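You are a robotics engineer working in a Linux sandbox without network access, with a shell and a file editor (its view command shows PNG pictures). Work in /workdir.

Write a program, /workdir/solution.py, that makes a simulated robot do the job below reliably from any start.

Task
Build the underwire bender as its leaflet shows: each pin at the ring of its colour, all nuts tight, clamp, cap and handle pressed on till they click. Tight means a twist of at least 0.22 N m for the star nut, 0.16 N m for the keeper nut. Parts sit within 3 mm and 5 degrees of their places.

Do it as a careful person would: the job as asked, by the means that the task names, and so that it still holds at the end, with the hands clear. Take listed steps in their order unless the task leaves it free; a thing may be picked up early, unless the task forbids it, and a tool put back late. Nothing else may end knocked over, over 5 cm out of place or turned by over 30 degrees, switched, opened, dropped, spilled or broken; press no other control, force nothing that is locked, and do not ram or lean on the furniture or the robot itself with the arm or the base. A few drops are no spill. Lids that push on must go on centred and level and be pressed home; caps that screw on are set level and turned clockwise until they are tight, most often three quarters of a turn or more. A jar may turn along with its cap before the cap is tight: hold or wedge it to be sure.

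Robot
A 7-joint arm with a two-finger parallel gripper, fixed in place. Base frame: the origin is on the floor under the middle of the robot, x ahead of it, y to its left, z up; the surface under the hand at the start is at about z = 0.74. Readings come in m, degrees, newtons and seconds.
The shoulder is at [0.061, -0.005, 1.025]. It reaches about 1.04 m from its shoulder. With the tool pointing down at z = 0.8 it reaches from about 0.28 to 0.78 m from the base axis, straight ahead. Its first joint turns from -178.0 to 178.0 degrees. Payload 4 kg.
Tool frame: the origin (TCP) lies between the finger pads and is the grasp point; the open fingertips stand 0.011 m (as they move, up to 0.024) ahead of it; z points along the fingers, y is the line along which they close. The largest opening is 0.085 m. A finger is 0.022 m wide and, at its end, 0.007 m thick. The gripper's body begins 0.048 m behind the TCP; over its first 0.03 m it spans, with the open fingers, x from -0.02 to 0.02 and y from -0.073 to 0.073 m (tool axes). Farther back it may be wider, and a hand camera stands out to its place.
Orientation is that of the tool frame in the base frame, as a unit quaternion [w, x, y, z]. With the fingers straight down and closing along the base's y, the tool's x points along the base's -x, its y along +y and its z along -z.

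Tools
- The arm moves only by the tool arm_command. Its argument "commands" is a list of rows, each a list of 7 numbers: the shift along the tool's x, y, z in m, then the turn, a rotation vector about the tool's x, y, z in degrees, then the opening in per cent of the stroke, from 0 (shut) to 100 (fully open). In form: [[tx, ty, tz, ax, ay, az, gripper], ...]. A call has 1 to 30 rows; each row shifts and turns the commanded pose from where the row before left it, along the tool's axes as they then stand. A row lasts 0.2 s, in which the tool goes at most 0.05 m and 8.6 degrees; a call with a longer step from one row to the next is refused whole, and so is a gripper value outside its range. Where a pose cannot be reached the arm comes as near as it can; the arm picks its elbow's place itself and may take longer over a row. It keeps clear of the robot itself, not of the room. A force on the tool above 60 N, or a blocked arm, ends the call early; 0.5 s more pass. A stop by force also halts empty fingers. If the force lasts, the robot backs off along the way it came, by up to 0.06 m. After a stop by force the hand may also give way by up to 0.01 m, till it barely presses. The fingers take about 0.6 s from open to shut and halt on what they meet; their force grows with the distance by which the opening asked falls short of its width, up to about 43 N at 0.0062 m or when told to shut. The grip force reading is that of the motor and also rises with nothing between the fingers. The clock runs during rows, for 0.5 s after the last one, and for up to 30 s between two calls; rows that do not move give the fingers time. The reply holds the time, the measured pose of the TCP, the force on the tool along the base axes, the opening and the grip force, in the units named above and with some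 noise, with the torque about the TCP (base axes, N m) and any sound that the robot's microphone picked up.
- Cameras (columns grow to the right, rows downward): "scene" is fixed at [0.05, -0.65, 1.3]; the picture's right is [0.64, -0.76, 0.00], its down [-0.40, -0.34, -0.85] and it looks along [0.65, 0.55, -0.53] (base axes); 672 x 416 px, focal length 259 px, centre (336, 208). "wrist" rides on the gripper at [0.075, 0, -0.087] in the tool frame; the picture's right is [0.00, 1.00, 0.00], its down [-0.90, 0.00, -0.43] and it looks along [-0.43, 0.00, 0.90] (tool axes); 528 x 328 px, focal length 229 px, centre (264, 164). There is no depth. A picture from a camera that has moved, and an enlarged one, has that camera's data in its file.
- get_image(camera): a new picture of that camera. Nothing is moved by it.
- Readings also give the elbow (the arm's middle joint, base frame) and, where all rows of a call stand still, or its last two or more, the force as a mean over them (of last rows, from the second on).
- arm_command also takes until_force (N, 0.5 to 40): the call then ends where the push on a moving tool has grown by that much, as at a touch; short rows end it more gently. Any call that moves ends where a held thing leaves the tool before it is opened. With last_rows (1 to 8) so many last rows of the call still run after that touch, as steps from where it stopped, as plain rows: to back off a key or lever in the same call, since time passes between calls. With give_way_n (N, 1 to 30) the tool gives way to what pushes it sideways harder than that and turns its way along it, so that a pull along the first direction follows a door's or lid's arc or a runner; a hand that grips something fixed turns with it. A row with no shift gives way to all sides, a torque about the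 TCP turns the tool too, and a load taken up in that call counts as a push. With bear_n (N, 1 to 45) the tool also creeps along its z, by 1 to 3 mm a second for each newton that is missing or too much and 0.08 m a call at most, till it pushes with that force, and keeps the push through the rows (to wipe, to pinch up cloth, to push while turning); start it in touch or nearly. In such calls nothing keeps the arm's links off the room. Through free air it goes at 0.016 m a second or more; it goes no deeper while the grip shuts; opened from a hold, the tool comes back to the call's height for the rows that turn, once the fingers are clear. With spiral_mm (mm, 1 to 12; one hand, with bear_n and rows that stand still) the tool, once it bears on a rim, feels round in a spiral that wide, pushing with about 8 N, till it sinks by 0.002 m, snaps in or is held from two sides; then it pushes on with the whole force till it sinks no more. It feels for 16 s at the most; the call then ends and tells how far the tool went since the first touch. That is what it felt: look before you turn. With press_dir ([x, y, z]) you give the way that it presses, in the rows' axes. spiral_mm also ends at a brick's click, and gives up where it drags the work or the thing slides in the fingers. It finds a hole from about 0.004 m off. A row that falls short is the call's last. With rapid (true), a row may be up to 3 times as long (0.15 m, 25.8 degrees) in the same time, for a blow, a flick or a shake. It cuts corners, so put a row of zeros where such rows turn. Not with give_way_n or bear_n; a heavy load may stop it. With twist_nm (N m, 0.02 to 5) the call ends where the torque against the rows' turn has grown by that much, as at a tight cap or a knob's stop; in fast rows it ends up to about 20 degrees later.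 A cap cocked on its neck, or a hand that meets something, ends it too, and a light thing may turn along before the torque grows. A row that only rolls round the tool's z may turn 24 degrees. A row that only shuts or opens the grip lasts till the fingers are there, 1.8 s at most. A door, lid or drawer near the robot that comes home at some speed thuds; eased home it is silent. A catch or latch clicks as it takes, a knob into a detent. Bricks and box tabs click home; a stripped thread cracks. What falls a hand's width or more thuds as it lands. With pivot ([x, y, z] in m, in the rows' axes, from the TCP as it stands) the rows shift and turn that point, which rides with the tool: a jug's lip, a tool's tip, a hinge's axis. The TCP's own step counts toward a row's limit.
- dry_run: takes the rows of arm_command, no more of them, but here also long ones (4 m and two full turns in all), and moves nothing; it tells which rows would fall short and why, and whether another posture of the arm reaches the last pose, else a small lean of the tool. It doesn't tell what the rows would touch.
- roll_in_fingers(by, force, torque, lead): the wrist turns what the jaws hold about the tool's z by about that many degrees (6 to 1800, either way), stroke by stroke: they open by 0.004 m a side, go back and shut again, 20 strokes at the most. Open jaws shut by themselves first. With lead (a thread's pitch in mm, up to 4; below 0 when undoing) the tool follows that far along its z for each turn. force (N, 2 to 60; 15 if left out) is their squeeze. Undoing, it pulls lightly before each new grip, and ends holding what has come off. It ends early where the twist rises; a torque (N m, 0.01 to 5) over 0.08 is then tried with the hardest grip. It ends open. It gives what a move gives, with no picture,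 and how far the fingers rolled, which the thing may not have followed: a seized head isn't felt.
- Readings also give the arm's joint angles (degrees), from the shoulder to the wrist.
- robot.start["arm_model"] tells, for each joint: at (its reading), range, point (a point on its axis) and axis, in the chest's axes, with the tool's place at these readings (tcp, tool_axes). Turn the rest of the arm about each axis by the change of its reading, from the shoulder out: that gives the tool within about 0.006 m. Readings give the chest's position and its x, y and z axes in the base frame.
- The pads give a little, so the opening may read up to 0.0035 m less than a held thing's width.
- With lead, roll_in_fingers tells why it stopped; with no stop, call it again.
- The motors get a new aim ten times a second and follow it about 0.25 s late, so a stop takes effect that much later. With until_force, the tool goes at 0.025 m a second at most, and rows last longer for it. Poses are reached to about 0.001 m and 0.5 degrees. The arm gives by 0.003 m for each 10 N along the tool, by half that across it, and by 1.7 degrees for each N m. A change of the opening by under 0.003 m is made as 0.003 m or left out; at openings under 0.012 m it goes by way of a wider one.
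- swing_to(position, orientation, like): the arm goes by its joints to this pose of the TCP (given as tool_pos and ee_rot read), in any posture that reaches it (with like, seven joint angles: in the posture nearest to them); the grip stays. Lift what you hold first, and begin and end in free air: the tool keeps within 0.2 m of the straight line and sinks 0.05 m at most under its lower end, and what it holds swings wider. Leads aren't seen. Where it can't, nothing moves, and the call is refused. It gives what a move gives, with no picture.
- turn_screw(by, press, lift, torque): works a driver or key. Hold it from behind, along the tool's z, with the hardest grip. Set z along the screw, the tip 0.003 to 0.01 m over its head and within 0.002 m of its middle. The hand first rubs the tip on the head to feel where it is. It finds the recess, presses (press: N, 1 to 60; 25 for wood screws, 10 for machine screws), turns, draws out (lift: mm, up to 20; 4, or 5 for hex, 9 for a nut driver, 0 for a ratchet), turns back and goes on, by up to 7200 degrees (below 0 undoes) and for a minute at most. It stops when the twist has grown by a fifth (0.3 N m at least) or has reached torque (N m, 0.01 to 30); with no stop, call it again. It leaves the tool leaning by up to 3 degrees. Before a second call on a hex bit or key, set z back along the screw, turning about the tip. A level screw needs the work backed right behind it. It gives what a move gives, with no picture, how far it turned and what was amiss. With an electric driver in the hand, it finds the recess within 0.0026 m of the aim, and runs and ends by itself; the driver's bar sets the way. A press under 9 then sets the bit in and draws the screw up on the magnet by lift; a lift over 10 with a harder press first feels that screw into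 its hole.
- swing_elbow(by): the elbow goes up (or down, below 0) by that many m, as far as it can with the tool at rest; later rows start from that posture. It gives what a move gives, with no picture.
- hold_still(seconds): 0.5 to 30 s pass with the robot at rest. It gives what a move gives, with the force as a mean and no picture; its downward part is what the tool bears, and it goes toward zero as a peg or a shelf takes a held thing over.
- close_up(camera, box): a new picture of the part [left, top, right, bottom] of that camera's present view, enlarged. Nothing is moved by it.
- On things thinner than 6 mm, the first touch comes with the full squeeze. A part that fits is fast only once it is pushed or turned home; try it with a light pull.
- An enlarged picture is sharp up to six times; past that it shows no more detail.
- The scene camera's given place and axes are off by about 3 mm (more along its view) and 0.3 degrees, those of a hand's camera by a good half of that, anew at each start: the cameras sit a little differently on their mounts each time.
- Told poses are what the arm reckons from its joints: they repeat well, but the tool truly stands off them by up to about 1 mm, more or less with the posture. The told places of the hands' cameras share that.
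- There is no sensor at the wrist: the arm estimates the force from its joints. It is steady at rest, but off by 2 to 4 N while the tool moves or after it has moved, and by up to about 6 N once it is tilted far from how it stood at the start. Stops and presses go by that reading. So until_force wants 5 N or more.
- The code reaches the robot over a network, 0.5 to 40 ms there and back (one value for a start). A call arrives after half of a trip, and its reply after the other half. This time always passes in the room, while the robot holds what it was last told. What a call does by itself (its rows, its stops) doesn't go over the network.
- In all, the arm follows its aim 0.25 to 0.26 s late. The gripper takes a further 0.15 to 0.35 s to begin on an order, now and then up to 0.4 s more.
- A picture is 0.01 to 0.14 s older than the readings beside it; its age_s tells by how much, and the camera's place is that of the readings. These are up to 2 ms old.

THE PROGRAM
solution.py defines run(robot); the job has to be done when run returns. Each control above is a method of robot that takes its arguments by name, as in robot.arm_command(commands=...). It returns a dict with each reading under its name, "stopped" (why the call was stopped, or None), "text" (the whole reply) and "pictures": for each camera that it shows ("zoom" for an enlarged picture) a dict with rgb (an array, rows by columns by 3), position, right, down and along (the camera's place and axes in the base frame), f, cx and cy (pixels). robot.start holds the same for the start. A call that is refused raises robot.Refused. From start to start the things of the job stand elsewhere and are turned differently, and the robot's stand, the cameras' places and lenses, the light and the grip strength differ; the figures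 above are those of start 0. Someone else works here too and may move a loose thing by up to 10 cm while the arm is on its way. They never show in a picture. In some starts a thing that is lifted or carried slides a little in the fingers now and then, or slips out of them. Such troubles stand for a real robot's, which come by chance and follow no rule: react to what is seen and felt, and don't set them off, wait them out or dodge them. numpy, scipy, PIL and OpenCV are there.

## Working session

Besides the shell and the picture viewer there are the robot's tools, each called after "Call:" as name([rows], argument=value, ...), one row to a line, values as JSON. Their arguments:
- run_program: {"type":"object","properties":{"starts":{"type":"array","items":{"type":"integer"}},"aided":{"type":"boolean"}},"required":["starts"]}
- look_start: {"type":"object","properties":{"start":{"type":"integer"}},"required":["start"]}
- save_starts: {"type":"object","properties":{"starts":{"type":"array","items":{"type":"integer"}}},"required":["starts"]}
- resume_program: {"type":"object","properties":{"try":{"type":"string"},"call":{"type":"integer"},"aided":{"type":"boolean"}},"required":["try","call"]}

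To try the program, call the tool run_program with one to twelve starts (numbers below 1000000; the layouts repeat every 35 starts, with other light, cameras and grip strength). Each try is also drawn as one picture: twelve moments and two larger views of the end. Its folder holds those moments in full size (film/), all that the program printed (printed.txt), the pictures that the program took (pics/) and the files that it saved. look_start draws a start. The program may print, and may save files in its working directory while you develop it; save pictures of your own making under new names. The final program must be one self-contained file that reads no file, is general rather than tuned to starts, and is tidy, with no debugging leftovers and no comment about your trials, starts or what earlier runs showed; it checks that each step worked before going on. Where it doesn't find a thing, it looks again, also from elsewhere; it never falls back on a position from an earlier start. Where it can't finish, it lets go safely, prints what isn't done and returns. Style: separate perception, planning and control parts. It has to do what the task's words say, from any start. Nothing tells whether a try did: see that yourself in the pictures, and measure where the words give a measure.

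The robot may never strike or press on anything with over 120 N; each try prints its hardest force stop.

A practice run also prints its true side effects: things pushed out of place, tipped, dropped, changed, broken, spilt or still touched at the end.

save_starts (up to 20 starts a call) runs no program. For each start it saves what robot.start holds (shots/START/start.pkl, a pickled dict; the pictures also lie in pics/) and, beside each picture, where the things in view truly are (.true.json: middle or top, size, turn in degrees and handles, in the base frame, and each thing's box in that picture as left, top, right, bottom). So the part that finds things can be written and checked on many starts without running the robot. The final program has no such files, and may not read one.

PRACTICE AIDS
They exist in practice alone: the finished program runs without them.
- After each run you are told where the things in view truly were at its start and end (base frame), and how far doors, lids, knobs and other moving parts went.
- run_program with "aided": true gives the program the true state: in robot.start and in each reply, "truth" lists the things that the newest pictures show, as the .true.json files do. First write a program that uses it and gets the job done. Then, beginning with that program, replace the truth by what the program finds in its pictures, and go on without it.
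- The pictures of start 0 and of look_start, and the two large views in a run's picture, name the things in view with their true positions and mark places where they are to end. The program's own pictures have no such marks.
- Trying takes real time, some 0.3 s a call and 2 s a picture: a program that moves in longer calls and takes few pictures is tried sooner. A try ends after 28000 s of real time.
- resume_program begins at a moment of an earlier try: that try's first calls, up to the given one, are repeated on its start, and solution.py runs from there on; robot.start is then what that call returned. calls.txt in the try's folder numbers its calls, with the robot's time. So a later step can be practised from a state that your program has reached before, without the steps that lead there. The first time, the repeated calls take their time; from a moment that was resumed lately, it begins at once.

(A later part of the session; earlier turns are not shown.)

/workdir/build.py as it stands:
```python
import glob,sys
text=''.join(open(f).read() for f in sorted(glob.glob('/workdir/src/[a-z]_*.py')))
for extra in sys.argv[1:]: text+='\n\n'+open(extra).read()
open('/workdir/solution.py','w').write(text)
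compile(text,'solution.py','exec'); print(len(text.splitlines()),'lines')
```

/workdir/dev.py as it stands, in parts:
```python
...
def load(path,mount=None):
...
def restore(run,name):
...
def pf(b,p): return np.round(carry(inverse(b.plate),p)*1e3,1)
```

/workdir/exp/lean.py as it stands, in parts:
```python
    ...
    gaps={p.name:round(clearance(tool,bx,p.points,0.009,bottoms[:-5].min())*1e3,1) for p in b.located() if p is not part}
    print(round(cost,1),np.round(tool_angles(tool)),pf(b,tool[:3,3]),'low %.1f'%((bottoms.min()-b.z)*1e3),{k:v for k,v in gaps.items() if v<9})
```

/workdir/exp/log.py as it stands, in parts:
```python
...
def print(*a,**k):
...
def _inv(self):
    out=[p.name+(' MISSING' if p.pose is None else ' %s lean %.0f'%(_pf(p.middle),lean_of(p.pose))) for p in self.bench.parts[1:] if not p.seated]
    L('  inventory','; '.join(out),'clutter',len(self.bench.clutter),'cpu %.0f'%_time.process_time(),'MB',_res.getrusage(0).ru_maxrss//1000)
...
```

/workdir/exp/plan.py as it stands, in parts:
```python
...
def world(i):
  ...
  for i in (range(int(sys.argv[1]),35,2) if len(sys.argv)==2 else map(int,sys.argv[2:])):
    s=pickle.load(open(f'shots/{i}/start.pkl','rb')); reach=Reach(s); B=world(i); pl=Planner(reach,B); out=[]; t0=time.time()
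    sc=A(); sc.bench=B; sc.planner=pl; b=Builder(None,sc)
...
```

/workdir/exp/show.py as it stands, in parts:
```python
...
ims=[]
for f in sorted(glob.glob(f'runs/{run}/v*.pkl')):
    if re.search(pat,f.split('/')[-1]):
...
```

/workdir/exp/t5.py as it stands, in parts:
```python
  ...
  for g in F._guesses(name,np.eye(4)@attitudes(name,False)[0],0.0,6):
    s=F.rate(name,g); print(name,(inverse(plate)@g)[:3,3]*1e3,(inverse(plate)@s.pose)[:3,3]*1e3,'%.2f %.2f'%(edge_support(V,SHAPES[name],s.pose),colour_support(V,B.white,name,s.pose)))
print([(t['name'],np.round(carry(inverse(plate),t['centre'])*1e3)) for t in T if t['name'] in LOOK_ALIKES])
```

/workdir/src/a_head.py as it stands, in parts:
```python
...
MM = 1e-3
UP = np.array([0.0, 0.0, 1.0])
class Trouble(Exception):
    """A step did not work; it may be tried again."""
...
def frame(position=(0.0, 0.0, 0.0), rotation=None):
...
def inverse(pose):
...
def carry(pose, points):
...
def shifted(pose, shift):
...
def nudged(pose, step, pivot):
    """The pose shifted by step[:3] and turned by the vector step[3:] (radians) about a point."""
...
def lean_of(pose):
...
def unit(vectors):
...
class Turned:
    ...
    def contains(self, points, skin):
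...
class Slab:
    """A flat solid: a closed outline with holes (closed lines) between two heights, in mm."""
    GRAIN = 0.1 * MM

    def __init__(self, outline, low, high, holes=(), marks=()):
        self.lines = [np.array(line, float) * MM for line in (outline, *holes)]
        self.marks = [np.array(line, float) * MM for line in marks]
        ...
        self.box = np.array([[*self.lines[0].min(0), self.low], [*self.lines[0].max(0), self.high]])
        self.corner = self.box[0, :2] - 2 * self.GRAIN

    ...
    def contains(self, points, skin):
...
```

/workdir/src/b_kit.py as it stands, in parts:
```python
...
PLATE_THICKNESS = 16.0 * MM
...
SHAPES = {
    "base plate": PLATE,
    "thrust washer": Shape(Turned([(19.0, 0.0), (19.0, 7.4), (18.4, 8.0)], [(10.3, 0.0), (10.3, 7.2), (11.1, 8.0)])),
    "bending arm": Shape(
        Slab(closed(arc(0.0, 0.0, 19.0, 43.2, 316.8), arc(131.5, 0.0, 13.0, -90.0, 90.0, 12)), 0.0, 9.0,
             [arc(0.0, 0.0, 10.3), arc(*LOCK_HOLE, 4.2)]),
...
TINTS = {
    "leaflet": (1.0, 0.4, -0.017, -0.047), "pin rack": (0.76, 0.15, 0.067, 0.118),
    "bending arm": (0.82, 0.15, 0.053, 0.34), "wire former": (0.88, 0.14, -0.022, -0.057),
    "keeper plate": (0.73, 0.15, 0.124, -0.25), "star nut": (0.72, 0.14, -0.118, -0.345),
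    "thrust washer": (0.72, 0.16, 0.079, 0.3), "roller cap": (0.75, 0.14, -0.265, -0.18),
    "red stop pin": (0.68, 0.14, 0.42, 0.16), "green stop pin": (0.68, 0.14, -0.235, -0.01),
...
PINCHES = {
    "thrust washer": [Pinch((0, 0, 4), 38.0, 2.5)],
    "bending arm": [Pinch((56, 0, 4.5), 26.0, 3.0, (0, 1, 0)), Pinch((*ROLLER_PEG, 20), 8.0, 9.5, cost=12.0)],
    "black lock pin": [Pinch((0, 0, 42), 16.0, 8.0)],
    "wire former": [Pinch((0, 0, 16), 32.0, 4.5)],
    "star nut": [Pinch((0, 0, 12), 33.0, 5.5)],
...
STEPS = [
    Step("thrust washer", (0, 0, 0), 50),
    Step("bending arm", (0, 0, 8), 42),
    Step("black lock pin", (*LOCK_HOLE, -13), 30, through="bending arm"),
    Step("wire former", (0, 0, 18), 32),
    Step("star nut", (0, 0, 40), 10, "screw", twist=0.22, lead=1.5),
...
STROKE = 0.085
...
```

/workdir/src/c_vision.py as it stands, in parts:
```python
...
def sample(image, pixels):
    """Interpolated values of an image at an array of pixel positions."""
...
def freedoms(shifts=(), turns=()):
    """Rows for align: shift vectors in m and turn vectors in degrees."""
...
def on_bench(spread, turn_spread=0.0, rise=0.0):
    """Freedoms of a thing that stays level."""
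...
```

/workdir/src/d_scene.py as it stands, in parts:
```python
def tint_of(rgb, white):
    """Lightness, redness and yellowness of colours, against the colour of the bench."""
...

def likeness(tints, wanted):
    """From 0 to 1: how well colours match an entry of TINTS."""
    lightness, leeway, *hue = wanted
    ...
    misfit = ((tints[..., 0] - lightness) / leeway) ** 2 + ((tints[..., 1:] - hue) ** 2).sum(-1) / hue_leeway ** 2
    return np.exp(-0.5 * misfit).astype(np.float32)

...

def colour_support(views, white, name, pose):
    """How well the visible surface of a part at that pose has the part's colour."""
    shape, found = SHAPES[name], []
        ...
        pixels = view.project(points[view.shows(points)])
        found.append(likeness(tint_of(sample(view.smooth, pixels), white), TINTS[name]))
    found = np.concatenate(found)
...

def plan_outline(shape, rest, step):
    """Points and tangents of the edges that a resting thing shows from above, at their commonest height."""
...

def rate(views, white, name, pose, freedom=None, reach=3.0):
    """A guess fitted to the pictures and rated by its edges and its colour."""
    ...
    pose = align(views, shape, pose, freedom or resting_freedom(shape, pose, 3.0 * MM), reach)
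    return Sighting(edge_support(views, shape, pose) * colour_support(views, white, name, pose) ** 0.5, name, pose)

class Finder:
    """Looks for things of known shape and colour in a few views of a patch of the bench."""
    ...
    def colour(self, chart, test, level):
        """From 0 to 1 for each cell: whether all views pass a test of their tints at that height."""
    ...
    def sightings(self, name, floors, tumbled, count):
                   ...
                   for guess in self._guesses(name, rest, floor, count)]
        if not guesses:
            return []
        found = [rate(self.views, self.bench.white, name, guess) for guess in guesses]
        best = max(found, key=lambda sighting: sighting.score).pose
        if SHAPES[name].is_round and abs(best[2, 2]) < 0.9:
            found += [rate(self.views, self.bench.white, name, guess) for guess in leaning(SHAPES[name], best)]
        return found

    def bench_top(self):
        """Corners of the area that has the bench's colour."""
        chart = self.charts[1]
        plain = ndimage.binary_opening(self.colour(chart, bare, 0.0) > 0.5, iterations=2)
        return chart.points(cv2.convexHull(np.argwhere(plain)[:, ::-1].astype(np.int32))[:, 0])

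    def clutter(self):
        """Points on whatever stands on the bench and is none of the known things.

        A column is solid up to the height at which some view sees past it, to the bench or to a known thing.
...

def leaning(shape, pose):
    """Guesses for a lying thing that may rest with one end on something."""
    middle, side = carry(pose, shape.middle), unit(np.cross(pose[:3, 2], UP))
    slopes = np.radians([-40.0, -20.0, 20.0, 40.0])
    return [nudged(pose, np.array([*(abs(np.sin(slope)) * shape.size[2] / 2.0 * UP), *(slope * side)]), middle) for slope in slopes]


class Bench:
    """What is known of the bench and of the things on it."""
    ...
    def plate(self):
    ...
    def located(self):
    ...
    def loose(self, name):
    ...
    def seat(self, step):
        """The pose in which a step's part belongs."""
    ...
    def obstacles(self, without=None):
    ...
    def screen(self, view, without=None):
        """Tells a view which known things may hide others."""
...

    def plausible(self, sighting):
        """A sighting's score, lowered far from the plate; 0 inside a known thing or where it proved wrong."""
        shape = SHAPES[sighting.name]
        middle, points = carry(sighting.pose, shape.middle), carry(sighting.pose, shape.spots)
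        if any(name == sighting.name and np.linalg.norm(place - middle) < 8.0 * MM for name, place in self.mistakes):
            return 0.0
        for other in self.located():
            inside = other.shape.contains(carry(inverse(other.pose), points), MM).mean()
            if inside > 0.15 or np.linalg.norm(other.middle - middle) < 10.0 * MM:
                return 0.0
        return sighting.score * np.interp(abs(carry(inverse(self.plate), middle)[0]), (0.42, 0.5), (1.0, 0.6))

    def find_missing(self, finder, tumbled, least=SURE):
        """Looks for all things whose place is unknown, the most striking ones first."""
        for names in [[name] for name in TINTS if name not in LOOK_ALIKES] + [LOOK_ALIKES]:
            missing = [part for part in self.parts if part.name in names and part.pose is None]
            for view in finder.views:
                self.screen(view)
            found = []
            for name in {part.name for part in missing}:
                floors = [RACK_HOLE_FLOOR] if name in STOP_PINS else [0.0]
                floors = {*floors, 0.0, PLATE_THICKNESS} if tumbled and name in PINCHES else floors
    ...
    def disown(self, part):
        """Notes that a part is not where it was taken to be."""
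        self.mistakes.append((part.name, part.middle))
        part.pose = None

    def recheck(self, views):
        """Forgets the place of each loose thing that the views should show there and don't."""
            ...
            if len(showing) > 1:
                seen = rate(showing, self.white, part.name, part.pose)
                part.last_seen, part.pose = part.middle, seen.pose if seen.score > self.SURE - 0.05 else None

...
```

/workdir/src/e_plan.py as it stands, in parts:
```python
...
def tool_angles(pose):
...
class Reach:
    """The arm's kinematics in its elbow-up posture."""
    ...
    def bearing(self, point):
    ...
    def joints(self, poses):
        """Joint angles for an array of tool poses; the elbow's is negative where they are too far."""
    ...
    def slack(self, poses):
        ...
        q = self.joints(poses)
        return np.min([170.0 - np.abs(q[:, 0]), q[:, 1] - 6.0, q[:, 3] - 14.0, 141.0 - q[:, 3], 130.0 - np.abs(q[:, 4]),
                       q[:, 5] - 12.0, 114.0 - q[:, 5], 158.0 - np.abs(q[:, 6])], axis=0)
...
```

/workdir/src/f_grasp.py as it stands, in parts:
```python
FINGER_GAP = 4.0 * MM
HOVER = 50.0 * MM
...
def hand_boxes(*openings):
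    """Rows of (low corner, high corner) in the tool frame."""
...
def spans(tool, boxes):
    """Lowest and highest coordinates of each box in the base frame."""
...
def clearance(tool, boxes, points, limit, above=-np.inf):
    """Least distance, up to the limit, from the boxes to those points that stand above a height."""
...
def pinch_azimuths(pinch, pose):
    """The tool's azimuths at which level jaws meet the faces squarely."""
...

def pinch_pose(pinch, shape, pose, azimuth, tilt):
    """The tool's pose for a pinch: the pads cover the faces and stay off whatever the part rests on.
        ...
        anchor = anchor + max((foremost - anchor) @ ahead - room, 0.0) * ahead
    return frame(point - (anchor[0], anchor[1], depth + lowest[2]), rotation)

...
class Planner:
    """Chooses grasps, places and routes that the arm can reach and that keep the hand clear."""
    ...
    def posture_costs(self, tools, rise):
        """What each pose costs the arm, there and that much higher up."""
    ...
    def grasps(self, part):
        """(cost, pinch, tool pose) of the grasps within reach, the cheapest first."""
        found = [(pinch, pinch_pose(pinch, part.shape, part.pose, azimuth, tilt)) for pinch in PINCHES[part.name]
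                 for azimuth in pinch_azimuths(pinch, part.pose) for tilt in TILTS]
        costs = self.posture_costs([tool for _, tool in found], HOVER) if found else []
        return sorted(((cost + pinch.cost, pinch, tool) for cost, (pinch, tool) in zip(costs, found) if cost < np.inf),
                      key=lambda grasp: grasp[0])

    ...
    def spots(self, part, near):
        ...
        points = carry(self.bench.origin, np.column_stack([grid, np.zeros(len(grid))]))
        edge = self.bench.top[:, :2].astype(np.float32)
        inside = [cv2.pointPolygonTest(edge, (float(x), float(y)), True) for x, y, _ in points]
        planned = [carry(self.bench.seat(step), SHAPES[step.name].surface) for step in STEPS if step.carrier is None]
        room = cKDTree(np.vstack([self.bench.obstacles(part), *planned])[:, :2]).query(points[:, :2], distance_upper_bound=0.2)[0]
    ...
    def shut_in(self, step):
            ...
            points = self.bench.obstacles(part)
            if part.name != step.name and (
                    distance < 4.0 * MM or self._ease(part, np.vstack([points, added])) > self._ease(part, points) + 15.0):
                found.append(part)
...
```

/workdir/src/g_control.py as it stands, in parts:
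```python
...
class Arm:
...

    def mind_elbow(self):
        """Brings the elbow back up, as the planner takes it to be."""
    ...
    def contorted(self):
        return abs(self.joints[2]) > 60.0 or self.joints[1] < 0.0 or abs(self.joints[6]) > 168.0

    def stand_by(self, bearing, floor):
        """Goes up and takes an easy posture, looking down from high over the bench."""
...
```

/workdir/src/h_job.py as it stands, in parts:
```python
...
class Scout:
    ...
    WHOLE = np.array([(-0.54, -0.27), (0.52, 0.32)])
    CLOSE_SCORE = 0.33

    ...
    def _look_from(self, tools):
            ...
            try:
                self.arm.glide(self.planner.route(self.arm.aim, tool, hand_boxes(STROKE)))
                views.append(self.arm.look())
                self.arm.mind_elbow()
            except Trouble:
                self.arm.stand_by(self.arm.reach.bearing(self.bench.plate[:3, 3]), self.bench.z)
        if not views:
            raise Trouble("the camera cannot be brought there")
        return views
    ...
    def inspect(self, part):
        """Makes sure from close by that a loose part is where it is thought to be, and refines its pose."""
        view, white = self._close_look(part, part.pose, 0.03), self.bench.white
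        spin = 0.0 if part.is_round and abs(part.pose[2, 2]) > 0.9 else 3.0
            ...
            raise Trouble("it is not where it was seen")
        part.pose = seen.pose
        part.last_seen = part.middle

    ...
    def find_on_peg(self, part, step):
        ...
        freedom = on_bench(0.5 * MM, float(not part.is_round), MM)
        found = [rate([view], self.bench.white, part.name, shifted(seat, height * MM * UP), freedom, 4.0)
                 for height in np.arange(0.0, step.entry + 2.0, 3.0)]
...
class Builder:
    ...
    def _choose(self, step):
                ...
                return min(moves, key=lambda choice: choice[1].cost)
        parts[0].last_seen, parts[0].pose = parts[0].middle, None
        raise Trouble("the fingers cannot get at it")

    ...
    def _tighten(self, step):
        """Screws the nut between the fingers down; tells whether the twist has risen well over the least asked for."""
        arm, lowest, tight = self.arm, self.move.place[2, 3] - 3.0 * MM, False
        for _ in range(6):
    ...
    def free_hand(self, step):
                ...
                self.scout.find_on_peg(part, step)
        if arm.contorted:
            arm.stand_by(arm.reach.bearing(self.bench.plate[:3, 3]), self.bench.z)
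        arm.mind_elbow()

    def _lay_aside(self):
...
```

```bash
cd /workdir && python3 - <<'E'
import re
def sub(f,a,b,n=1):
    s=open(f).read(); assert s.count(a)>=1,(f,a); assert n!=1 or s.count(a)==1,(f,a,s.count(a)); open(f,'w').write(s.replace(a,b))
f='src/a_head.py'
sub(f,'''    GRAIN = 0.1 * MM

    def __init__(self, outline''','''
    def __init__(self, outline''')
sub(f,'''        self.corner = self.box[0, :2] - 2 * self.GRAIN''','''        self.grain = max(0.1 * MM, np.ptp(self.box, axis=0).max() / 1500.0)
        self.corner = self.box[0, :2] - 2 * self.grain''')
sub(f,'self.GRAIN','self.grain',0)
f='src/d_scene.py'
sub(f,'''def likeness(tints, wanted):
    """From 0 to 1: how well colours match an entry of TINTS."""''','''def likeness(tints, wanted, slack=1.0):
    """From 0 to 1: how well colours match an entry of TINTS, whose leeways the slack widens."""''')
sub(f,"return np.exp(-0.5 * misfit).astype(np.float32)","return np.exp(-0.5 * misfit / slack ** 2).astype(np.float32)")
sub(f,'''def colour_support(views, white, name, pose):
    """How well the visible surface of a part at that pose has the part's colour."""''','''def colour_support(views, white, name, pose):
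    """How well the visible surface of a part at that pose has the part's colour; gloss alters it from close by."""''')
sub(f,'''        found.append(likeness(tint_of(sample(view.smooth, pixels), white), TINTS[name]))''','''        slack = np.interp(np.linalg.norm(view.eye - pose[:3, 3]), (0.2, 0.24), (2.0, 1.0)) if len(views) == 1 else 1.0
        found.append(likeness(tint_of(sample(view.smooth, pixels), white), TINTS[name], slack))''')
sub(f,'''        slack = np.interp(np.linalg.norm(view.eye - pose[:3, 3]), (0.2, 0.24), (2.0, 1.0)) if len(views) == 1 else 1.0
''','')
sub(f,'''def colour_support(views, white, name, pose):
    """How well the visible surface of a part at that pose has the part's colour; gloss alters it from close by."""''','''def colour_support(views, white, name, pose, slack):
    """How well the visible surface of a part at that pose has the part's colour."""''')
sub(f,'''def rate(views, white, name, pose, freedom=None, reach=3.0):''','''def rate(views, white, name, pose, freedom=None, reach=3.0, slack=1.0):''')
sub(f,"colour_support(views, white, name, pose) ** 0.5","colour_support(views, white, name, pose, slack) ** 0.5")
sub(f,'''        if not guesses:
            return []
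        found = [rate(self.views, self.bench.white, name, guess) for guess in guesses]
        best = max(found, key=lambda sighting: sighting.score).pose
        if SHAPES[name].is_round and abs(best[2, 2]) < 0.9:
            found += [rate(self.views, self.bench.white, name, guess) for guess in leaning(SHAPES[name], best)]
        return found
''','''        found = [rate(self.views, self.bench.white, name, guess) for guess in guesses]
        tippable = [seen for seen in found if tumbled and not SHAPES[name].is_round or abs(seen.pose[2, 2]) < 0.3]
        if tippable and name in PINCHES:
            found.append(self._tipped(max(tippable, key=self.bench.plausible)))
        return found

    def _tipped(self, sighting):
        """The sighting, or a better one in which the thing rests with one side on something."""
        shape, best = SHAPES[sighting.name], sighting
        for slopes in ((-40.0, -25.0, -12.0, 12.0, 25.0, 40.0), (-8.0, 0.0, 8.0)):
            found = [rate(self.views, self.bench.white, best.name, guess, tipping_freedom(shape, guess))
                     for guess in leaning(shape, best.pose, slopes, self.bench.z)]
            best = max([best] + found, key=lambda seen: seen.score)
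        return best if best.score > 1.08 * sighting.score else sighting
''')
sub(f,'''def leaning(shape, pose):
    """Guesses for a lying thing that may rest with one end on something."""
    middle, side = carry(pose, shape.middle), unit(np.cross(pose[:3, 2], UP))
    slopes = np.radians([-40.0, -20.0, 20.0, 40.0])
    return [nudged(pose, np.array([*(abs(np.sin(slope)) * shape.size[2] / 2.0 * UP), *(slope * side)]), middle) for slope in slopes]


''','')
sub(f,'''def plan_outline(''','''def tipping_axes(shape, pose):
    return [unit(np.cross(pose[:3, 2], UP))] if shape.is_round else [pose[:3, 0], pose[:3, 1]]


def tipping_freedom(shape, pose):
    return on_bench(4.0 * MM, 6.0, 4.0 * MM) + freedoms(turns=[8.0 * axis for axis in tipping_axes(shape, pose)])


def leaning(shape, pose, slopes, floor):
    """Guesses for a thing that is tipped by each of the slopes, with its lowest point on the floor."""
    guesses = [nudged(pose, np.array([0.0, 0.0, 0.0, *(np.radians(slope) * axis)]), carry(pose, shape.middle))
               for axis in tipping_axes(shape, pose) for slope in slopes]
    return [shifted(guess, (floor - carry(guess, shape.surface)[:, 2].min()) * UP) for guess in guesses]


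def plan_outline(''')
s=open(f).read(); i=s.index('    def plausible('); j=s.index('    def find_missing(')
s=s[:i]+'''    def plausible(self, sighting):
        """A sighting's score, lowered where the thing is unlikely to be; 0 off the bench or inside a known thing."""
        shape = SHAPES[sighting.name]
        middle, points = carry(sighting.pose, shape.middle), carry(sighting.pose, shape.spots)
        if sighting.name in PINCHES and self.inset(middle) < 7.0 * MM:
            return 0.0
        for other in self.located():
            inside = other.shape.contains(carry(inverse(other.pose), points), MM).mean()
            if inside > 0.15 or np.linalg.norm(other.middle - middle) < 10.0 * MM:
                return 0.0
        doubts = sum(name == sighting.name and np.linalg.norm(place - middle) < 8.0 * MM for name, place in self.mistakes)
        was_found = all(part.last_seen is not None for part in self.loose(sighting.name) if part.pose is None)
        doubts += was_found and np.any(np.linalg.norm(self.clutter - middle, axis=1) < 10.0 * MM)
        reach = np.interp(carry(inverse(self.plate), middle)[0], (-0.53, -0.46, 0.42, 0.47), (0.6, 1.0, 1.0, 0.6))
        return sighting.score * reach * 0.7 ** doubts

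    def inset(self, point):
        """How far inside the edge of the bench top a point lies."""
        return cv2.pointPolygonTest(self.top[:, :2].astype(np.float32), (float(point[0]), float(point[1])), True)

'''+s[j:]
open(f,'w').write(s)
sub(f,'''        self.mistakes.append((part.name, part.middle))
        part.pose = None''','''        self.mistakes.append((part.name, part.middle))
        part.last_seen, part.pose = part.middle if part.last_seen is None else part.last_seen, None''')
sub(f,'''                seen = rate(showing, self.white, part.name, part.pose)
                part.last_seen, part.pose = part.middle, seen.pose if seen.score > self.SURE - 0.05 else None''','''                seen = rate(showing, self.white, part.name, part.pose, slack=1.5)
                part.last_seen, part.pose = part.middle, seen.pose if seen.score > self.SURE else None''')
f='src/f_grasp.py'
sub(f,'''        edge = self.bench.top[:, :2].astype(np.float32)
        inside = [cv2.pointPolygonTest(edge, (float(x), float(y)), True) for x, y, _ in points]
''','''        inside = [self.bench.inset(point) for point in points]
''')
sub(f,'''            if part.name != step.name and (
                    distance < 4.0 * MM or self._ease(part, np.vstack([points, added])) > self._ease(part, points) + 15.0):''','''            if part.name != step.name and (distance < 4.0 * MM or self._ease(part, np.vstack([points, added]))
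                                           > max(self._ease(part, points) + 6.0, 18.0)):''')
sub(f,'''def pinch_pose(pinch, shape, pose, azimuth, tilt):''','''def pinch_pose(pinch, shape, pose, azimuth, tilt, deepest=1.0):''')
sub(f,'''    return frame(point - (anchor[0], anchor[1], depth + lowest[2]), rotation)''','''    return frame(point - (anchor[0], anchor[1], min(depth, deepest) + lowest[2]), rotation)''')
sub(f,'''        found = [(pinch, pinch_pose(pinch, part.shape, part.pose, azimuth, tilt)) for pinch in PINCHES[part.name]
                 for azimuth in pinch_azimuths(pinch, part.pose) for tilt in TILTS]
        costs = self.posture_costs([tool for _, tool in found], HOVER) if found else []
        return sorted(((cost + pinch.cost, pinch, tool) for cost, (pinch, tool) in zip(costs, found) if cost < np.inf),
                      key=lambda grasp: grasp[0])''','''        depths = [(0.0, 1.0)] + [(8.0, 3.5 * MM)] * bool(part.pose[2, 2] < 0.96)
        found = [(pinch.cost + cost, pinch, pinch_pose(pinch, part.shape, part.pose, azimuth, tilt, deepest))
                 for pinch in PINCHES[part.name] for azimuth in pinch_azimuths(pinch, part.pose)
                 for tilt in TILTS for cost, deepest in depths]
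        efforts = self.posture_costs([tool for _, _, tool in found], HOVER) if found else []
        return sorted(((cost + effort, pinch, tool) for effort, (cost, pinch, tool) in zip(efforts, found) if effort < np.inf),
                      key=lambda grasp: grasp[0])''')
f='src/e_plan.py'
sub(f,"130.0 - np.abs(q[:, 4])","105.0 - np.abs(q[:, 4])")
f='src/g_control.py'
sub(f,'''        return abs(self.joints[2]) > 60.0 or self.joints[1] < 0.0 or abs(self.joints[6]) > 168.0''','''        _, shoulder, swivel, _, forearm, wrist, hand = self.joints
        return shoulder < -10.0 or abs(swivel) > 60.0 or abs(forearm) > 140.0 or wrist < 0.0 or abs(hand) > 168.0''')
f='src/h_job.py'
sub(f,"CLOSE_SCORE = 0.33","CLOSE_SCORE, CLOSE_SLACK = 0.38, 2.0")
sub(f,'''            try:
                self.arm.glide(self.planner.route(self.arm.aim, tool, hand_boxes(STROKE)))
                views.append(self.arm.look())
                self.arm.mind_elbow()
            except Trouble:
                self.arm.stand_by(self.arm.reach.bearing(self.bench.plate[:3, 3]), self.bench.z)
''','''            try:
                self.arm.glide(self.planner.route(self.arm.aim, tool, hand_boxes(STROKE)))
                views.append(self.arm.look())
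                self.arm.ease_posture(self.bench.origin)
            except Trouble:
                self.arm.stand_by(self.arm.reach.bearing(self.bench.plate[:3, 3]), self.bench.z)
''')
sub(f,'''        if arm.contorted:
            arm.stand_by(arm.reach.bearing(self.bench.plate[:3, 3]), self.bench.z)
        arm.mind_elbow()
''','''        arm.ease_posture(self.bench.origin)
''')
s=open(f).read(); i=s.index('        view, white = self._close_look(part, part.pose, 0.03)'); j=s.index('        part.pose = seen.pose\n        part.last_seen')
s=s[:i]+'''        view = self._close_look(part, part.pose, 0.03)
        spin = 0.0 if part.is_round and abs(part.pose[2, 2]) > 0.9 else 3.0
        seen = rate([view], self.bench.white, part.name, part.pose, on_bench(3.0 * MM, spin, 0.4 * MM), 10.0, self.CLOSE_SLACK)
        if seen.score < self.CLOSE_SCORE:
            self.bench.disown(part)
            raise Trouble("it is not where it was seen")
'''+s[j:]
open(f,'w').write(s)
sub(f,"shifted(seat, height * MM * UP), freedom, 4.0)","shifted(seat, height * MM * UP), freedom, 4.0, self.CLOSE_SLACK)")
sub(f,'''        parts[0].last_seen, parts[0].pose = parts[0].middle, None
        raise Trouble("the fingers cannot get at it")''','''        bench.disown(parts[0])
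        raise Trouble("the fingers cannot get at it")''')
sub(f,"self.move.place[2, 3] - 3.0 * MM, False","self.move.place[2, 3] - 5.0 * MM, False")
f='src/g_control.py'
s=open(f).read(); i=s.index('    def mind_elbow('); j=s.index('    def stand_by(')
s=s[:i]+'''    def ease_posture(self, bench_origin):
        """Brings the elbow up and the wrist back to where the planner takes them to be."""
        _, shoulder, swivel, _, forearm, wrist, hand = self.joints
        if shoulder < -10.0 or abs(swivel) > 60.0 or abs(forearm) > 140.0 or wrist < 0.0 or abs(hand) > 168.0:
            self.stand_by(self.reach.bearing(bench_origin[:3, 3]), bench_origin[2, 3])
        elif abs(swivel) > 20.0:
            self.call("swing_elbow", by=0.3)

'''+s[j:]
open(f,'w').write(s)
E
cat > exp/refind.py <<'E'
from dev import *
run,state,name,a,z=sys.argv[1],sys.argv[2],sys.argv[3].replace('_',' '),int(sys.argv[4]),int(sys.argv[5])
b,st=restore(run,state)
views=[load(f,st['mount']) for f in sorted(glob.glob(f'runs/{run}/v*.pkl')) if a<=int(f.split('/')[-1][1:4])<=z]
part=[p for p in b.loose(name) if p.pose is None or len(b.loose(name))==1][0]; part.pose=None
t0=time.time(); b.recheck(views)
print('lost',[p.name for p in b.parts if p.pose is None])
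c=carry(inverse(b.origin),part.last_seen)[:2] if len(views)<7 else None
F=Finder(views,b,c-0.17,c+0.17) if c is not None else Finder(views,b,*Scout.WHOLE)
for v in views: b.screen(v)
S=F.sightings(name,{0.0,PLATE_THICKNESS},True,5)
for s in sorted(S,key=b.plausible,reverse=True)[:6]: print('%.2f %.2f'%(s.score,b.plausible(s)),pf(b,carry(s.pose,SHAPES[name].middle)),'lean %.0f'%lean_of(s.pose))
print('%.0f s'%(time.time()-t0))
E
ls runs/019_start7 | grep state_s | tr '\n' ' '; export OMP_NUM_THREADS=1 OPENBLAS_NUM_THREADS=1
(python3 -m exp.refind 019_start7 search024 black_lock_pin 25 29; python3 -m exp.refind 019_start7 search024 black_lock_pin 30 40;python3 -m exp.refind 019_start7 search024 black_lock_pin 41 45; python3 -m exp.refind 019_start7 search024 black_lock_pin 46 56 ) > v/o1 2>&1 & (python3 -m exp.refind 019_start0 search039 bending_roller 40 44; python3 -m exp.refind 019_start0 search039 bending_roller 68 78) > v/o2 2>&1; wait; cat v/o1 v/o2
```

```text
state_search024.pkl state_search040.pkl state_search057.pkl state_search073.pkl state_search089.pkl state_search105.pkl state_search120.pkl state_search136.pkl state_search152.pkl state_search168.pkl state_search184.pkl state_step00.pkl state_step01.pkl state_step02.pkl lost ['black lock pin']
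0.40 0.40 [116.4 -55.1  -1.6] lean 108
0.30 0.30 [130.7 -52.1  10.4] lean 180
0.30 0.30 [144.2 -49.5  -9.5] lean 73
0.30 0.30 [144.2 -49.5  -9.5] lean 73
0.30 0.30 [115.2 -56.    5.5] lean 96
0.19 0.19 [ 86.9 -17.5   9.8] lean 98
4 s
lost ['black lock pin']
0.46 0.46 [116.7 -54.9   2.4] lean 118
0.36 0.36 [115.5 -54.4  -3. ] lean 101
0.28 0.28 [116.3 -55.4   6.7] lean 86
0.24 0.24 [86.3 19.9  7.5] lean 90
0.24 0.24 [94.6 22.1 26.2] lean 180
0.22 0.22 [114.7  19.4   8.6] lean 89
8 s
lost ['black lock pin']
0.42 0.42 [116.6 -55.3   1.2] lean 114
0.38 0.38 [116.2 -55.7  -2.9] lean 103
0.30 0.30 [129.1 -52.   10.5] lean 180
0.29 0.29 [116.3 -55.2   2.5] lean 91
0.20 0.20 [ 85.  -16.9   9.2] lean 98
0.17 0.17 [38.4 17.3  8.3] lean 90
4 s
lost ['black lock pin']
0.45 0.45 [116.7 -54.7   2.2] lean 118
0.35 0.35 [115.5 -54.5  -3.5] lean 96
0.28 0.28 [116.  -55.9   6.7] lean 85
0.23 0.23 [85.7 22.3  9.1] lean 90
0.22 0.22 [ 99.7 -66.3  26.4] lean 180
0.21 0.21 [36.5 18.6  9.4] lean 92
7 s
lost ['bending roller']
0.54 0.54 [-302.2  -34.9   -8.9] lean 0
0.33 0.33 [-142.5  -39.6   10.2] lean 106
0.33 0.33 [-142.5  -39.6   10.2] lean 106
0.25 0.25 [-142.3   75.4   12.1] lean 92
0.21 0.21 [-134.8   84.     7.1] lean 0
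0.16 0.16 [-141.6   41.7    9.8] lean 93
2 s
lost ['bending roller']
0.50 0.50 [-302.4  -35.    -8.7] lean 0
0.36 0.36 [-35.   24.8   9.4] lean 91
0.26 0.26 [38.5 44.5 11.5] lean 89
0.24 0.24 [-4.3 55.9 12.2] lean 85
0.23 0.23 [ -5.8 -54.1  14.3] lean 82
0.23 0.23 [ 49.7 -27.1  11.7] lean 92
4 s
```

```bash
cd /workdir && export OMP_NUM_THREADS=1 OPENBLAS_NUM_THREADS=1; python3 -m exp.plan 0 > v/o1 2>&1 & python3 -m exp.plan 1 > v/o2 2>&1; wait; cat v/o1 v/o2 | sort -n | cut -c1-200; python3 build.py exp/log.py; free -m
```

```text
0 5s nut S2(10,10); cap S7(20,20)
1 3s 
2 4s nut S2(10,10)
3 4s nut S2(10,10); nut S3(10,10)
4 5s arm [black lock pin] S1(-0,-0)
5 5s arm [black lock pin] S1(-0,-0)
6 3s arm [black lock pin] S2(-0,-0); cap S7(20,20)
7 6s pin FAIL
8 6s roller D25(10,10)
9 3s 
10 7s 
11 3s 
12 3s 
13 5s 
14 4s 
15 3s 
16 4s 
17 5s nut S3(10,10); roller D25(10,10)
18 4s 
19 6s pin FAIL
20 4s 
21 3s clamp S7(20,20)
22 4s nut S2(10,10)
23 4s 
24 4s 
25 6s arm [guide roller] S1(-0,-0); former NOROUTE
26 5s 
27 8s arm [black lock pin] S1(-0,-0); roller D46(10,10); nut S2(10,10)
28 4s 
29 3s 
30 5s 
31 4s 
32 4s 
33 4s nut S2(10,10); plate D28(-30,-30)
34 5s 
2076 lines
               total        used        free      shared  buff/cache   available
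Mem:            3984         357        3503          13         349        3627
Swap:              0           0           0
```

```bash
cd /workdir && cat > exp/lean2.py <<'E'
from exp.plan import *
for i in (7,19):
  s=pickle.load(open(f'shots/{i}/start.pkl','rb')); b=world(i); pl=Planner(Reach(s),b); part=b.loose('black lock pin')[0]
  print(i,pf(b,part.middle),lean_of(part.pose),pf(b,carry(part.pose,(0,0,0))),pf(b,carry(part.pose,(0,0,.053))))
  for k in (0,1):
    st=STEPS[k]; print(st.name,[p.name for p in pl.shut_in(st)],pl._ease(part,b.obstacles(part)), pl.staging(part) is not None); p=b.loose(st.name)[0]; p.pose=b.seat(st); p.seated=True
  pts=b.obstacles(part); print(pl._ease(part,pts),len(pl.lying(part,part.middle)),[ (round(c,1),pf(b,p)) for c,p in pl.spots(part,part.middle)])
  for cost,pinch,tool in pl.grasps(part)[:60]:
    w=pinch.width*MM; bx=hand_boxes(w,w+2*FINGER_GAP)
    bottoms = spans(tool, bx)[0][:, 2]
    gaps={p.name:round(clearance(tool,bx,p.points,0.009,bottoms[:-5].min())*1e3,1) for p in b.located() if p is not part}
    if min(gaps.values())>1: print(round(cost,1),np.round(tool_angles(tool)),pf(b,tool[:3,3]),'low %.1f'%((bottoms.min()-b.z)*1e3),{k:v for k,v in gaps.items() if v<9},round(clearance(tool, hand_boxes(w+8*MM), part.points, MM)*1e3,1))
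E
python3 -m exp.lean2
```

```text
7 [118.  -55.5   2. ] 115.0 [141.9 -53.   13.2] [ 94.1 -58.   -9.2]
thrust washer [] inf False
bending arm [] inf False
inf 20 [(np.float64(0.7), array([264., -72., -16.])), (np.float64(0.9), array([276., -12., -16.])), (np.float64(1.0), array([ 312., -108.,  -16.])), (np.float64(1.1), array([312.,  36., -16.]))]
19 [235.  -17.5  -8. ] 90.0 [259.7 -27.   -8. ] [210.3  -8.   -8. ]
thrust washer [] inf False
bending arm [] inf False
inf 31 [(np.float64(0.7), array([ 300., -132.,  -16.])), (np.float64(0.9), array([ 156., -144.,  -16.])), (np.float64(2.1), array([-168., -144.,  -16.])), (np.float64(2.3), array([ 240., -156.,  -16.]))]
```

Call:
run_program(starts=[0,7,19,25], aided=true)

```text
start 0: the program ran to its end; ended at 1108 s after 429 calls; force stops 0; side effects: none; picture: runs/020_start0/film.png
truly, at the start (base frame, m): thrust washer middle [0.404, 0.273, 0.744], turned 179.0 degrees; bending arm middle [0.593, 0.4, 0.757], turned -18.0 degrees; black lock pin middle [0.439, 0.053, 0.766], turned -93.0 degrees; green stop pin middle [0.609, 0.003, 0.78], turned -90.0 degrees; wire former middle [0.692, 0.537, 0.751], turned -14.0 degrees; bending roller middle [0.534, 0.493, 0.747], turned -14.0 degrees; guide roller middle [0.44, -0.046, 0.747], turned -10.0 degrees; guide roller middle [0.478, 0.041, 0.747], turned -73.0 degrees; guide roller middle [0.438, 0.114, 0.747], turned -163.0 degrees; keeper plate middle [0.722, -0.105, 0.744], turned -58.0 degrees; star nut middle [0.534, 0.566, 0.749], turned 176.0 degrees; wire clamp middle [0.458, 0.455, 0.748], turned 13.0 degrees; roller cap middle [0.587, 0.575, 0.746], turned 52.0 degrees; arm handle middle [0.625, -0.05, 0.752], turned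 128.0 degrees; keeper nut middle [0.511, -0.132, 0.749], turned 98.0 degrees; keeper nut middle [0.648, -0.138, 0.749], turned -113.0 degrees
truly, at the end (base frame, m): bending arm middle [0.569, 0.128, 0.781], turned -90.0 degrees; black lock pin middle [0.569, 0.094, 0.771], turned -52.0 degrees; green stop pin middle [0.643, 0.164, 0.762], turned -80.0 degrees; red stop pin middle [0.637, 0.23, 0.762], turned -70.0 degrees; wire former middle [0.569, 0.179, 0.785], turned -90.0 degrees; bending roller middle [0.569, 0.128, 0.781], turned -44.0 degrees; guide roller middle [0.53, 0.315, 0.78], turned -13.0 degrees; keeper plate middle [0.517, 0.291, 0.791], turned -90.0 degrees; star nut middle [0.569, 0.191, 0.805], turned 135.0 degrees; wire clamp middle [0.533, 0.197, 0.793], turned -66.0 degrees; roller cap middle [0.569, 0.128, 0.796], turned 2.0 degrees; arm handle middle [0.569, 0.06, 0.805], turned -133.0 degrees; keeper nut middle [0.53, 0.265, 0.804], turned 164.0 degrees; keeper nut middle [0.53, 0.315, 0.804], turned -46.0 degrees; underwire bender leaflet middle [0.81, 0.199, 0.873], turned -93.0 degrees; yellow plug middle [0.625, -0.225, 0.747], turned -90.0 degrees
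wire former: a free move fell short: None; trying again
arm handle: it is not where it was seen; trying again
The bender is built.

start 7: the program ran to its end; ended at 778 s after 487 calls; force stops 0; side effects: none; picture: runs/020_start7/film.png
truly, at the start (base frame, m): thrust washer middle [0.411, 0.349, 0.744], turned -33.0 degrees; bending arm middle [0.602, 0.386, 0.757], turned 0.0 degrees; black lock pin middle [0.514, 0.074, 0.758], turned -159.0 degrees; green stop pin middle [0.609, 0.003, 0.78], turned -90.0 degrees; red stop pin middle [0.653, 0.003, 0.78], turned -90.0 degrees; wire former middle [0.617, 0.499, 0.751], turned 129.0 degrees; bending roller middle [0.397, 0.537, 0.747], turned 15.0 degrees; guide roller middle [0.465, 0.291, 0.747], turned 84.0 degrees; guide roller middle [0.41, 0.204, 0.747], turned -54.0 degrees; guide roller middle [0.477, 0.015, 0.747], turned 106.0 degrees; keeper plate middle [0.429, 0.111, 0.744], turned 95.0 degrees; star nut middle [0.453, 0.433, 0.749], turned -59.0 degrees; wire clamp middle [0.517, 0.473, 0.748], turned 20.0 degrees; roller cap middle [0.519, 0.555, 0.746], turned 44.0 degrees; arm handle middle [0.692, -0.087, 0.752], turned -2.0 degrees; keeper nut middle [0.516, -0.182, 0.749], turned -114.0 degrees
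truly, at the end (base frame, m): thrust washer middle [0.569, 0.191, 0.76], turned -53.0 degrees; bending arm middle [0.569, 0.128, 0.781], turned -90.0 degrees; black lock pin middle [0.492, -0.076, 0.748], turned -170.0 degrees; green stop pin middle [0.609, 0.003, 0.78], turned -90.0 degrees; red stop pin middle [0.653, 0.003, 0.78], turned -90.0 degrees; wire former middle [0.617, 0.499, 0.751], turned 129.0 degrees; bending roller middle [0.397, 0.537, 0.747], turned 15.0 degrees; guide roller middle [0.465, 0.291, 0.747], turned 84.0 degrees; guide roller middle [0.41, 0.204, 0.747], turned -54.0 degrees; guide roller middle [0.477, 0.015, 0.747], turned 106.0 degrees; keeper plate middle [0.429, 0.111, 0.744], turned 95.0 degrees; star nut middle [0.453, 0.433, 0.749], turned -59.0 degrees; wire clamp middle [0.517, 0.473, 0.748], turned 20.0 degrees; roller cap middle [0.519, 0.555, 0.746], turned 44.0 degrees; arm handle middle [0.692, -0.087, 0.752], turned -2.0 degrees; keeper nut middle [0.588, -0.106, 0.749], turned 136.0 degrees
black lock pin: it is not where it was seen; trying again
black lock pin: it is nowhere in sight; trying again
black lock pin: it is nowhere in sight; trying again
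black lock pin: it is nowhere in sight; trying again
black lock pin: it is nowhere in sight; trying again
black lock pin: it is nowhere in sight; trying again
black lock pin: it is nowhere in sight; trying again
black lock pin: it is nowhere in sight; trying again
black lock pin: it is nowhere in sight; trying again
black lock pin: it is nowhere in sight; trying again
black lock pin: it is nowhere in sight; trying again
black lock pin: it is nowhere in sight; trying again
Giving up: the black lock pin could not be fitted. Not done: black lock pin, wire former, star nut, bending roller, wire clamp, arm handle, roller cap, guide roller, guide roller, guide roller, keeper plate, keeper nut, keeper nut, red stop pin, green stop pin.

start 19: the program ran to its end; ended at 1189 s after 487 calls; force stops 0; side effects: none; picture: runs/020_start19/film.png
truly, at the start (base frame, m): thrust washer middle [0.524, 0.206, 0.744], turned 5.0 degrees; bending arm middle [0.791, 0.055, 0.757], turned -84.0 degrees; black lock pin middle [0.652, -0.143, 0.748], turned 174.0 degrees; green stop pin middle [0.709, -0.097, 0.78], turned -90.0 degrees; red stop pin middle [0.753, -0.097, 0.78], turned -90.0 degrees; wire former middle [0.758, 0.315, 0.751], turned -179.0 degrees; bending roller middle [0.552, 0.358, 0.747], turned -74.0 degrees; guide roller middle [0.583, -0.129, 0.747], turned 20.0 degrees; guide roller middle [0.627, -0.228, 0.747], turned 40.0 degrees; guide roller middle [0.749, -0.152, 0.747], turned -162.0 degrees; keeper plate middle [0.529, 0.043, 0.744], turned -162.0 degrees; star nut middle [0.628, 0.332, 0.749], turned 139.0 degrees; wire clamp middle [0.571, 0.408, 0.748], turned -101.0 degrees; roller cap middle [0.636, 0.398, 0.746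], turned -2.0 degrees; arm handle middle [0.873, -0.231, 0.752], turned -52.0 degrees; keeper nut middle [0.603, -0.05, 0.749], turned -73.0 degrees
truly, at the end (base frame, m): bending arm middle [0.67, 0.028, 0.781], turned -89.0 degrees; black lock pin middle [0.67, -0.006, 0.772], turned 37.0 degrees; green stop pin middle [0.743, 0.064, 0.762], turned -70.0 degrees; red stop pin middle [0.737, 0.13, 0.762], turned -70.0 degrees; wire former middle [0.669, 0.08, 0.785], turned -90.0 degrees; bending roller middle [0.67, 0.028, 0.781], turned -22.0 degrees; guide roller middle [0.63, 0.165, 0.78], turned 0.0 degrees; guide roller middle [0.63, 0.215, 0.78], turned 101.0 degrees; keeper plate middle [0.617, 0.19, 0.791], turned -90.0 degrees; star nut middle [0.669, 0.091, 0.805], turned 105.0 degrees; wire clamp middle [0.633, 0.097, 0.793], turned -171.0 degrees; roller cap middle [0.67, 0.028, 0.796], turned 8.0 degrees; arm handle middle [0.67, -0.04, 0.805], turned 179.0 degrees; keeper nut middle [0.63, 0.165, 0.804], turned -102.0 degrees; keeper nut middle [0.63, 0.215, 0.804], turned -115.0 degrees; underwire bender leaflet middle [0.934, 0.108, 0.873], turned -89.0 degrees
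black lock pin: it is not where it was seen; trying again
black lock pin: the fingers cannot get at it; trying again
The bender is built.

start 25: the program ran to its end; ended at 1054 s after 392 calls; force stops 0; side effects: none; picture: runs/020_start25/film.png
truly, at the start (base frame, m): thrust washer middle [0.638, -0.003, 0.744], turned -98.0 degrees; bending arm middle [0.534, 0.287, 0.757], turned -178.0 degrees; black lock pin middle [0.529, -0.15, 0.766], turned -12.0 degrees; green stop pin middle [0.559, -0.097, 0.78], turned -90.0 degrees; red stop pin middle [0.603, -0.097, 0.78], turned -90.0 degrees; wire former middle [0.701, 0.344, 0.751], turned -92.0 degrees; bending roller middle [0.44, 0.472, 0.747], turned 34.0 degrees; guide roller middle [0.552, -0.044, 0.747], turned -20.0 degrees; guide roller middle [0.361, 0.084, 0.747], turned 148.0 degrees; guide roller middle [0.406, -0.027, 0.747], turned 138.0 degrees; keeper plate middle [0.406, -0.282, 0.744], turned -177.0 degrees; star nut middle [0.409, 0.346, 0.749], turned 50.0 degrees; wire clamp middle [0.415, 0.295, 0.748], turned 83.0 degrees; roller cap middle [0.587, 0.345, 0.746], turned 148.0 degrees; arm handle middle [0.609, -0.241, 0.752], turned -59.0 degrees; keeper nut middle [0.379, -0.107, 0.749], turned 152.0 degrees
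truly, at the end (base frame, m): bending arm middle [0.52, 0.028, 0.781], turned -89.0 degrees; black lock pin middle [0.52, -0.006, 0.772], turned -32.0 degrees; green stop pin middle [0.593, 0.065, 0.762], turned -70.0 degrees; red stop pin middle [0.586, 0.13, 0.762], turned -69.0 degrees; wire former middle [0.519, 0.079, 0.785], turned -90.0 degrees; bending roller middle [0.52, 0.029, 0.781], turned 75.0 degrees; guide roller middle [0.48, 0.215, 0.78], turned 111.0 degrees; keeper plate middle [0.468, 0.191, 0.791], turned -90.0 degrees; star nut middle [0.519, 0.091, 0.805], turned 3.0 degrees; wire clamp middle [0.483, 0.097, 0.793], turned 12.0 degrees; roller cap middle [0.52, 0.028, 0.796], turned 158.0 degrees; arm handle middle [0.521, -0.04, 0.805], turned -129.0 degrees; keeper nut middle [0.48, 0.165, 0.804], turned 16.0 degrees; keeper nut middle [0.48, 0.215, 0.804], turned 68.0 degrees; underwire bender leaflet middle [0.791, 0.05, 0.873], turned -90.0 degrees; yellow plug middle [0.575, -0.325, 0.747], turned -90.0 degrees
The bender is built.
```

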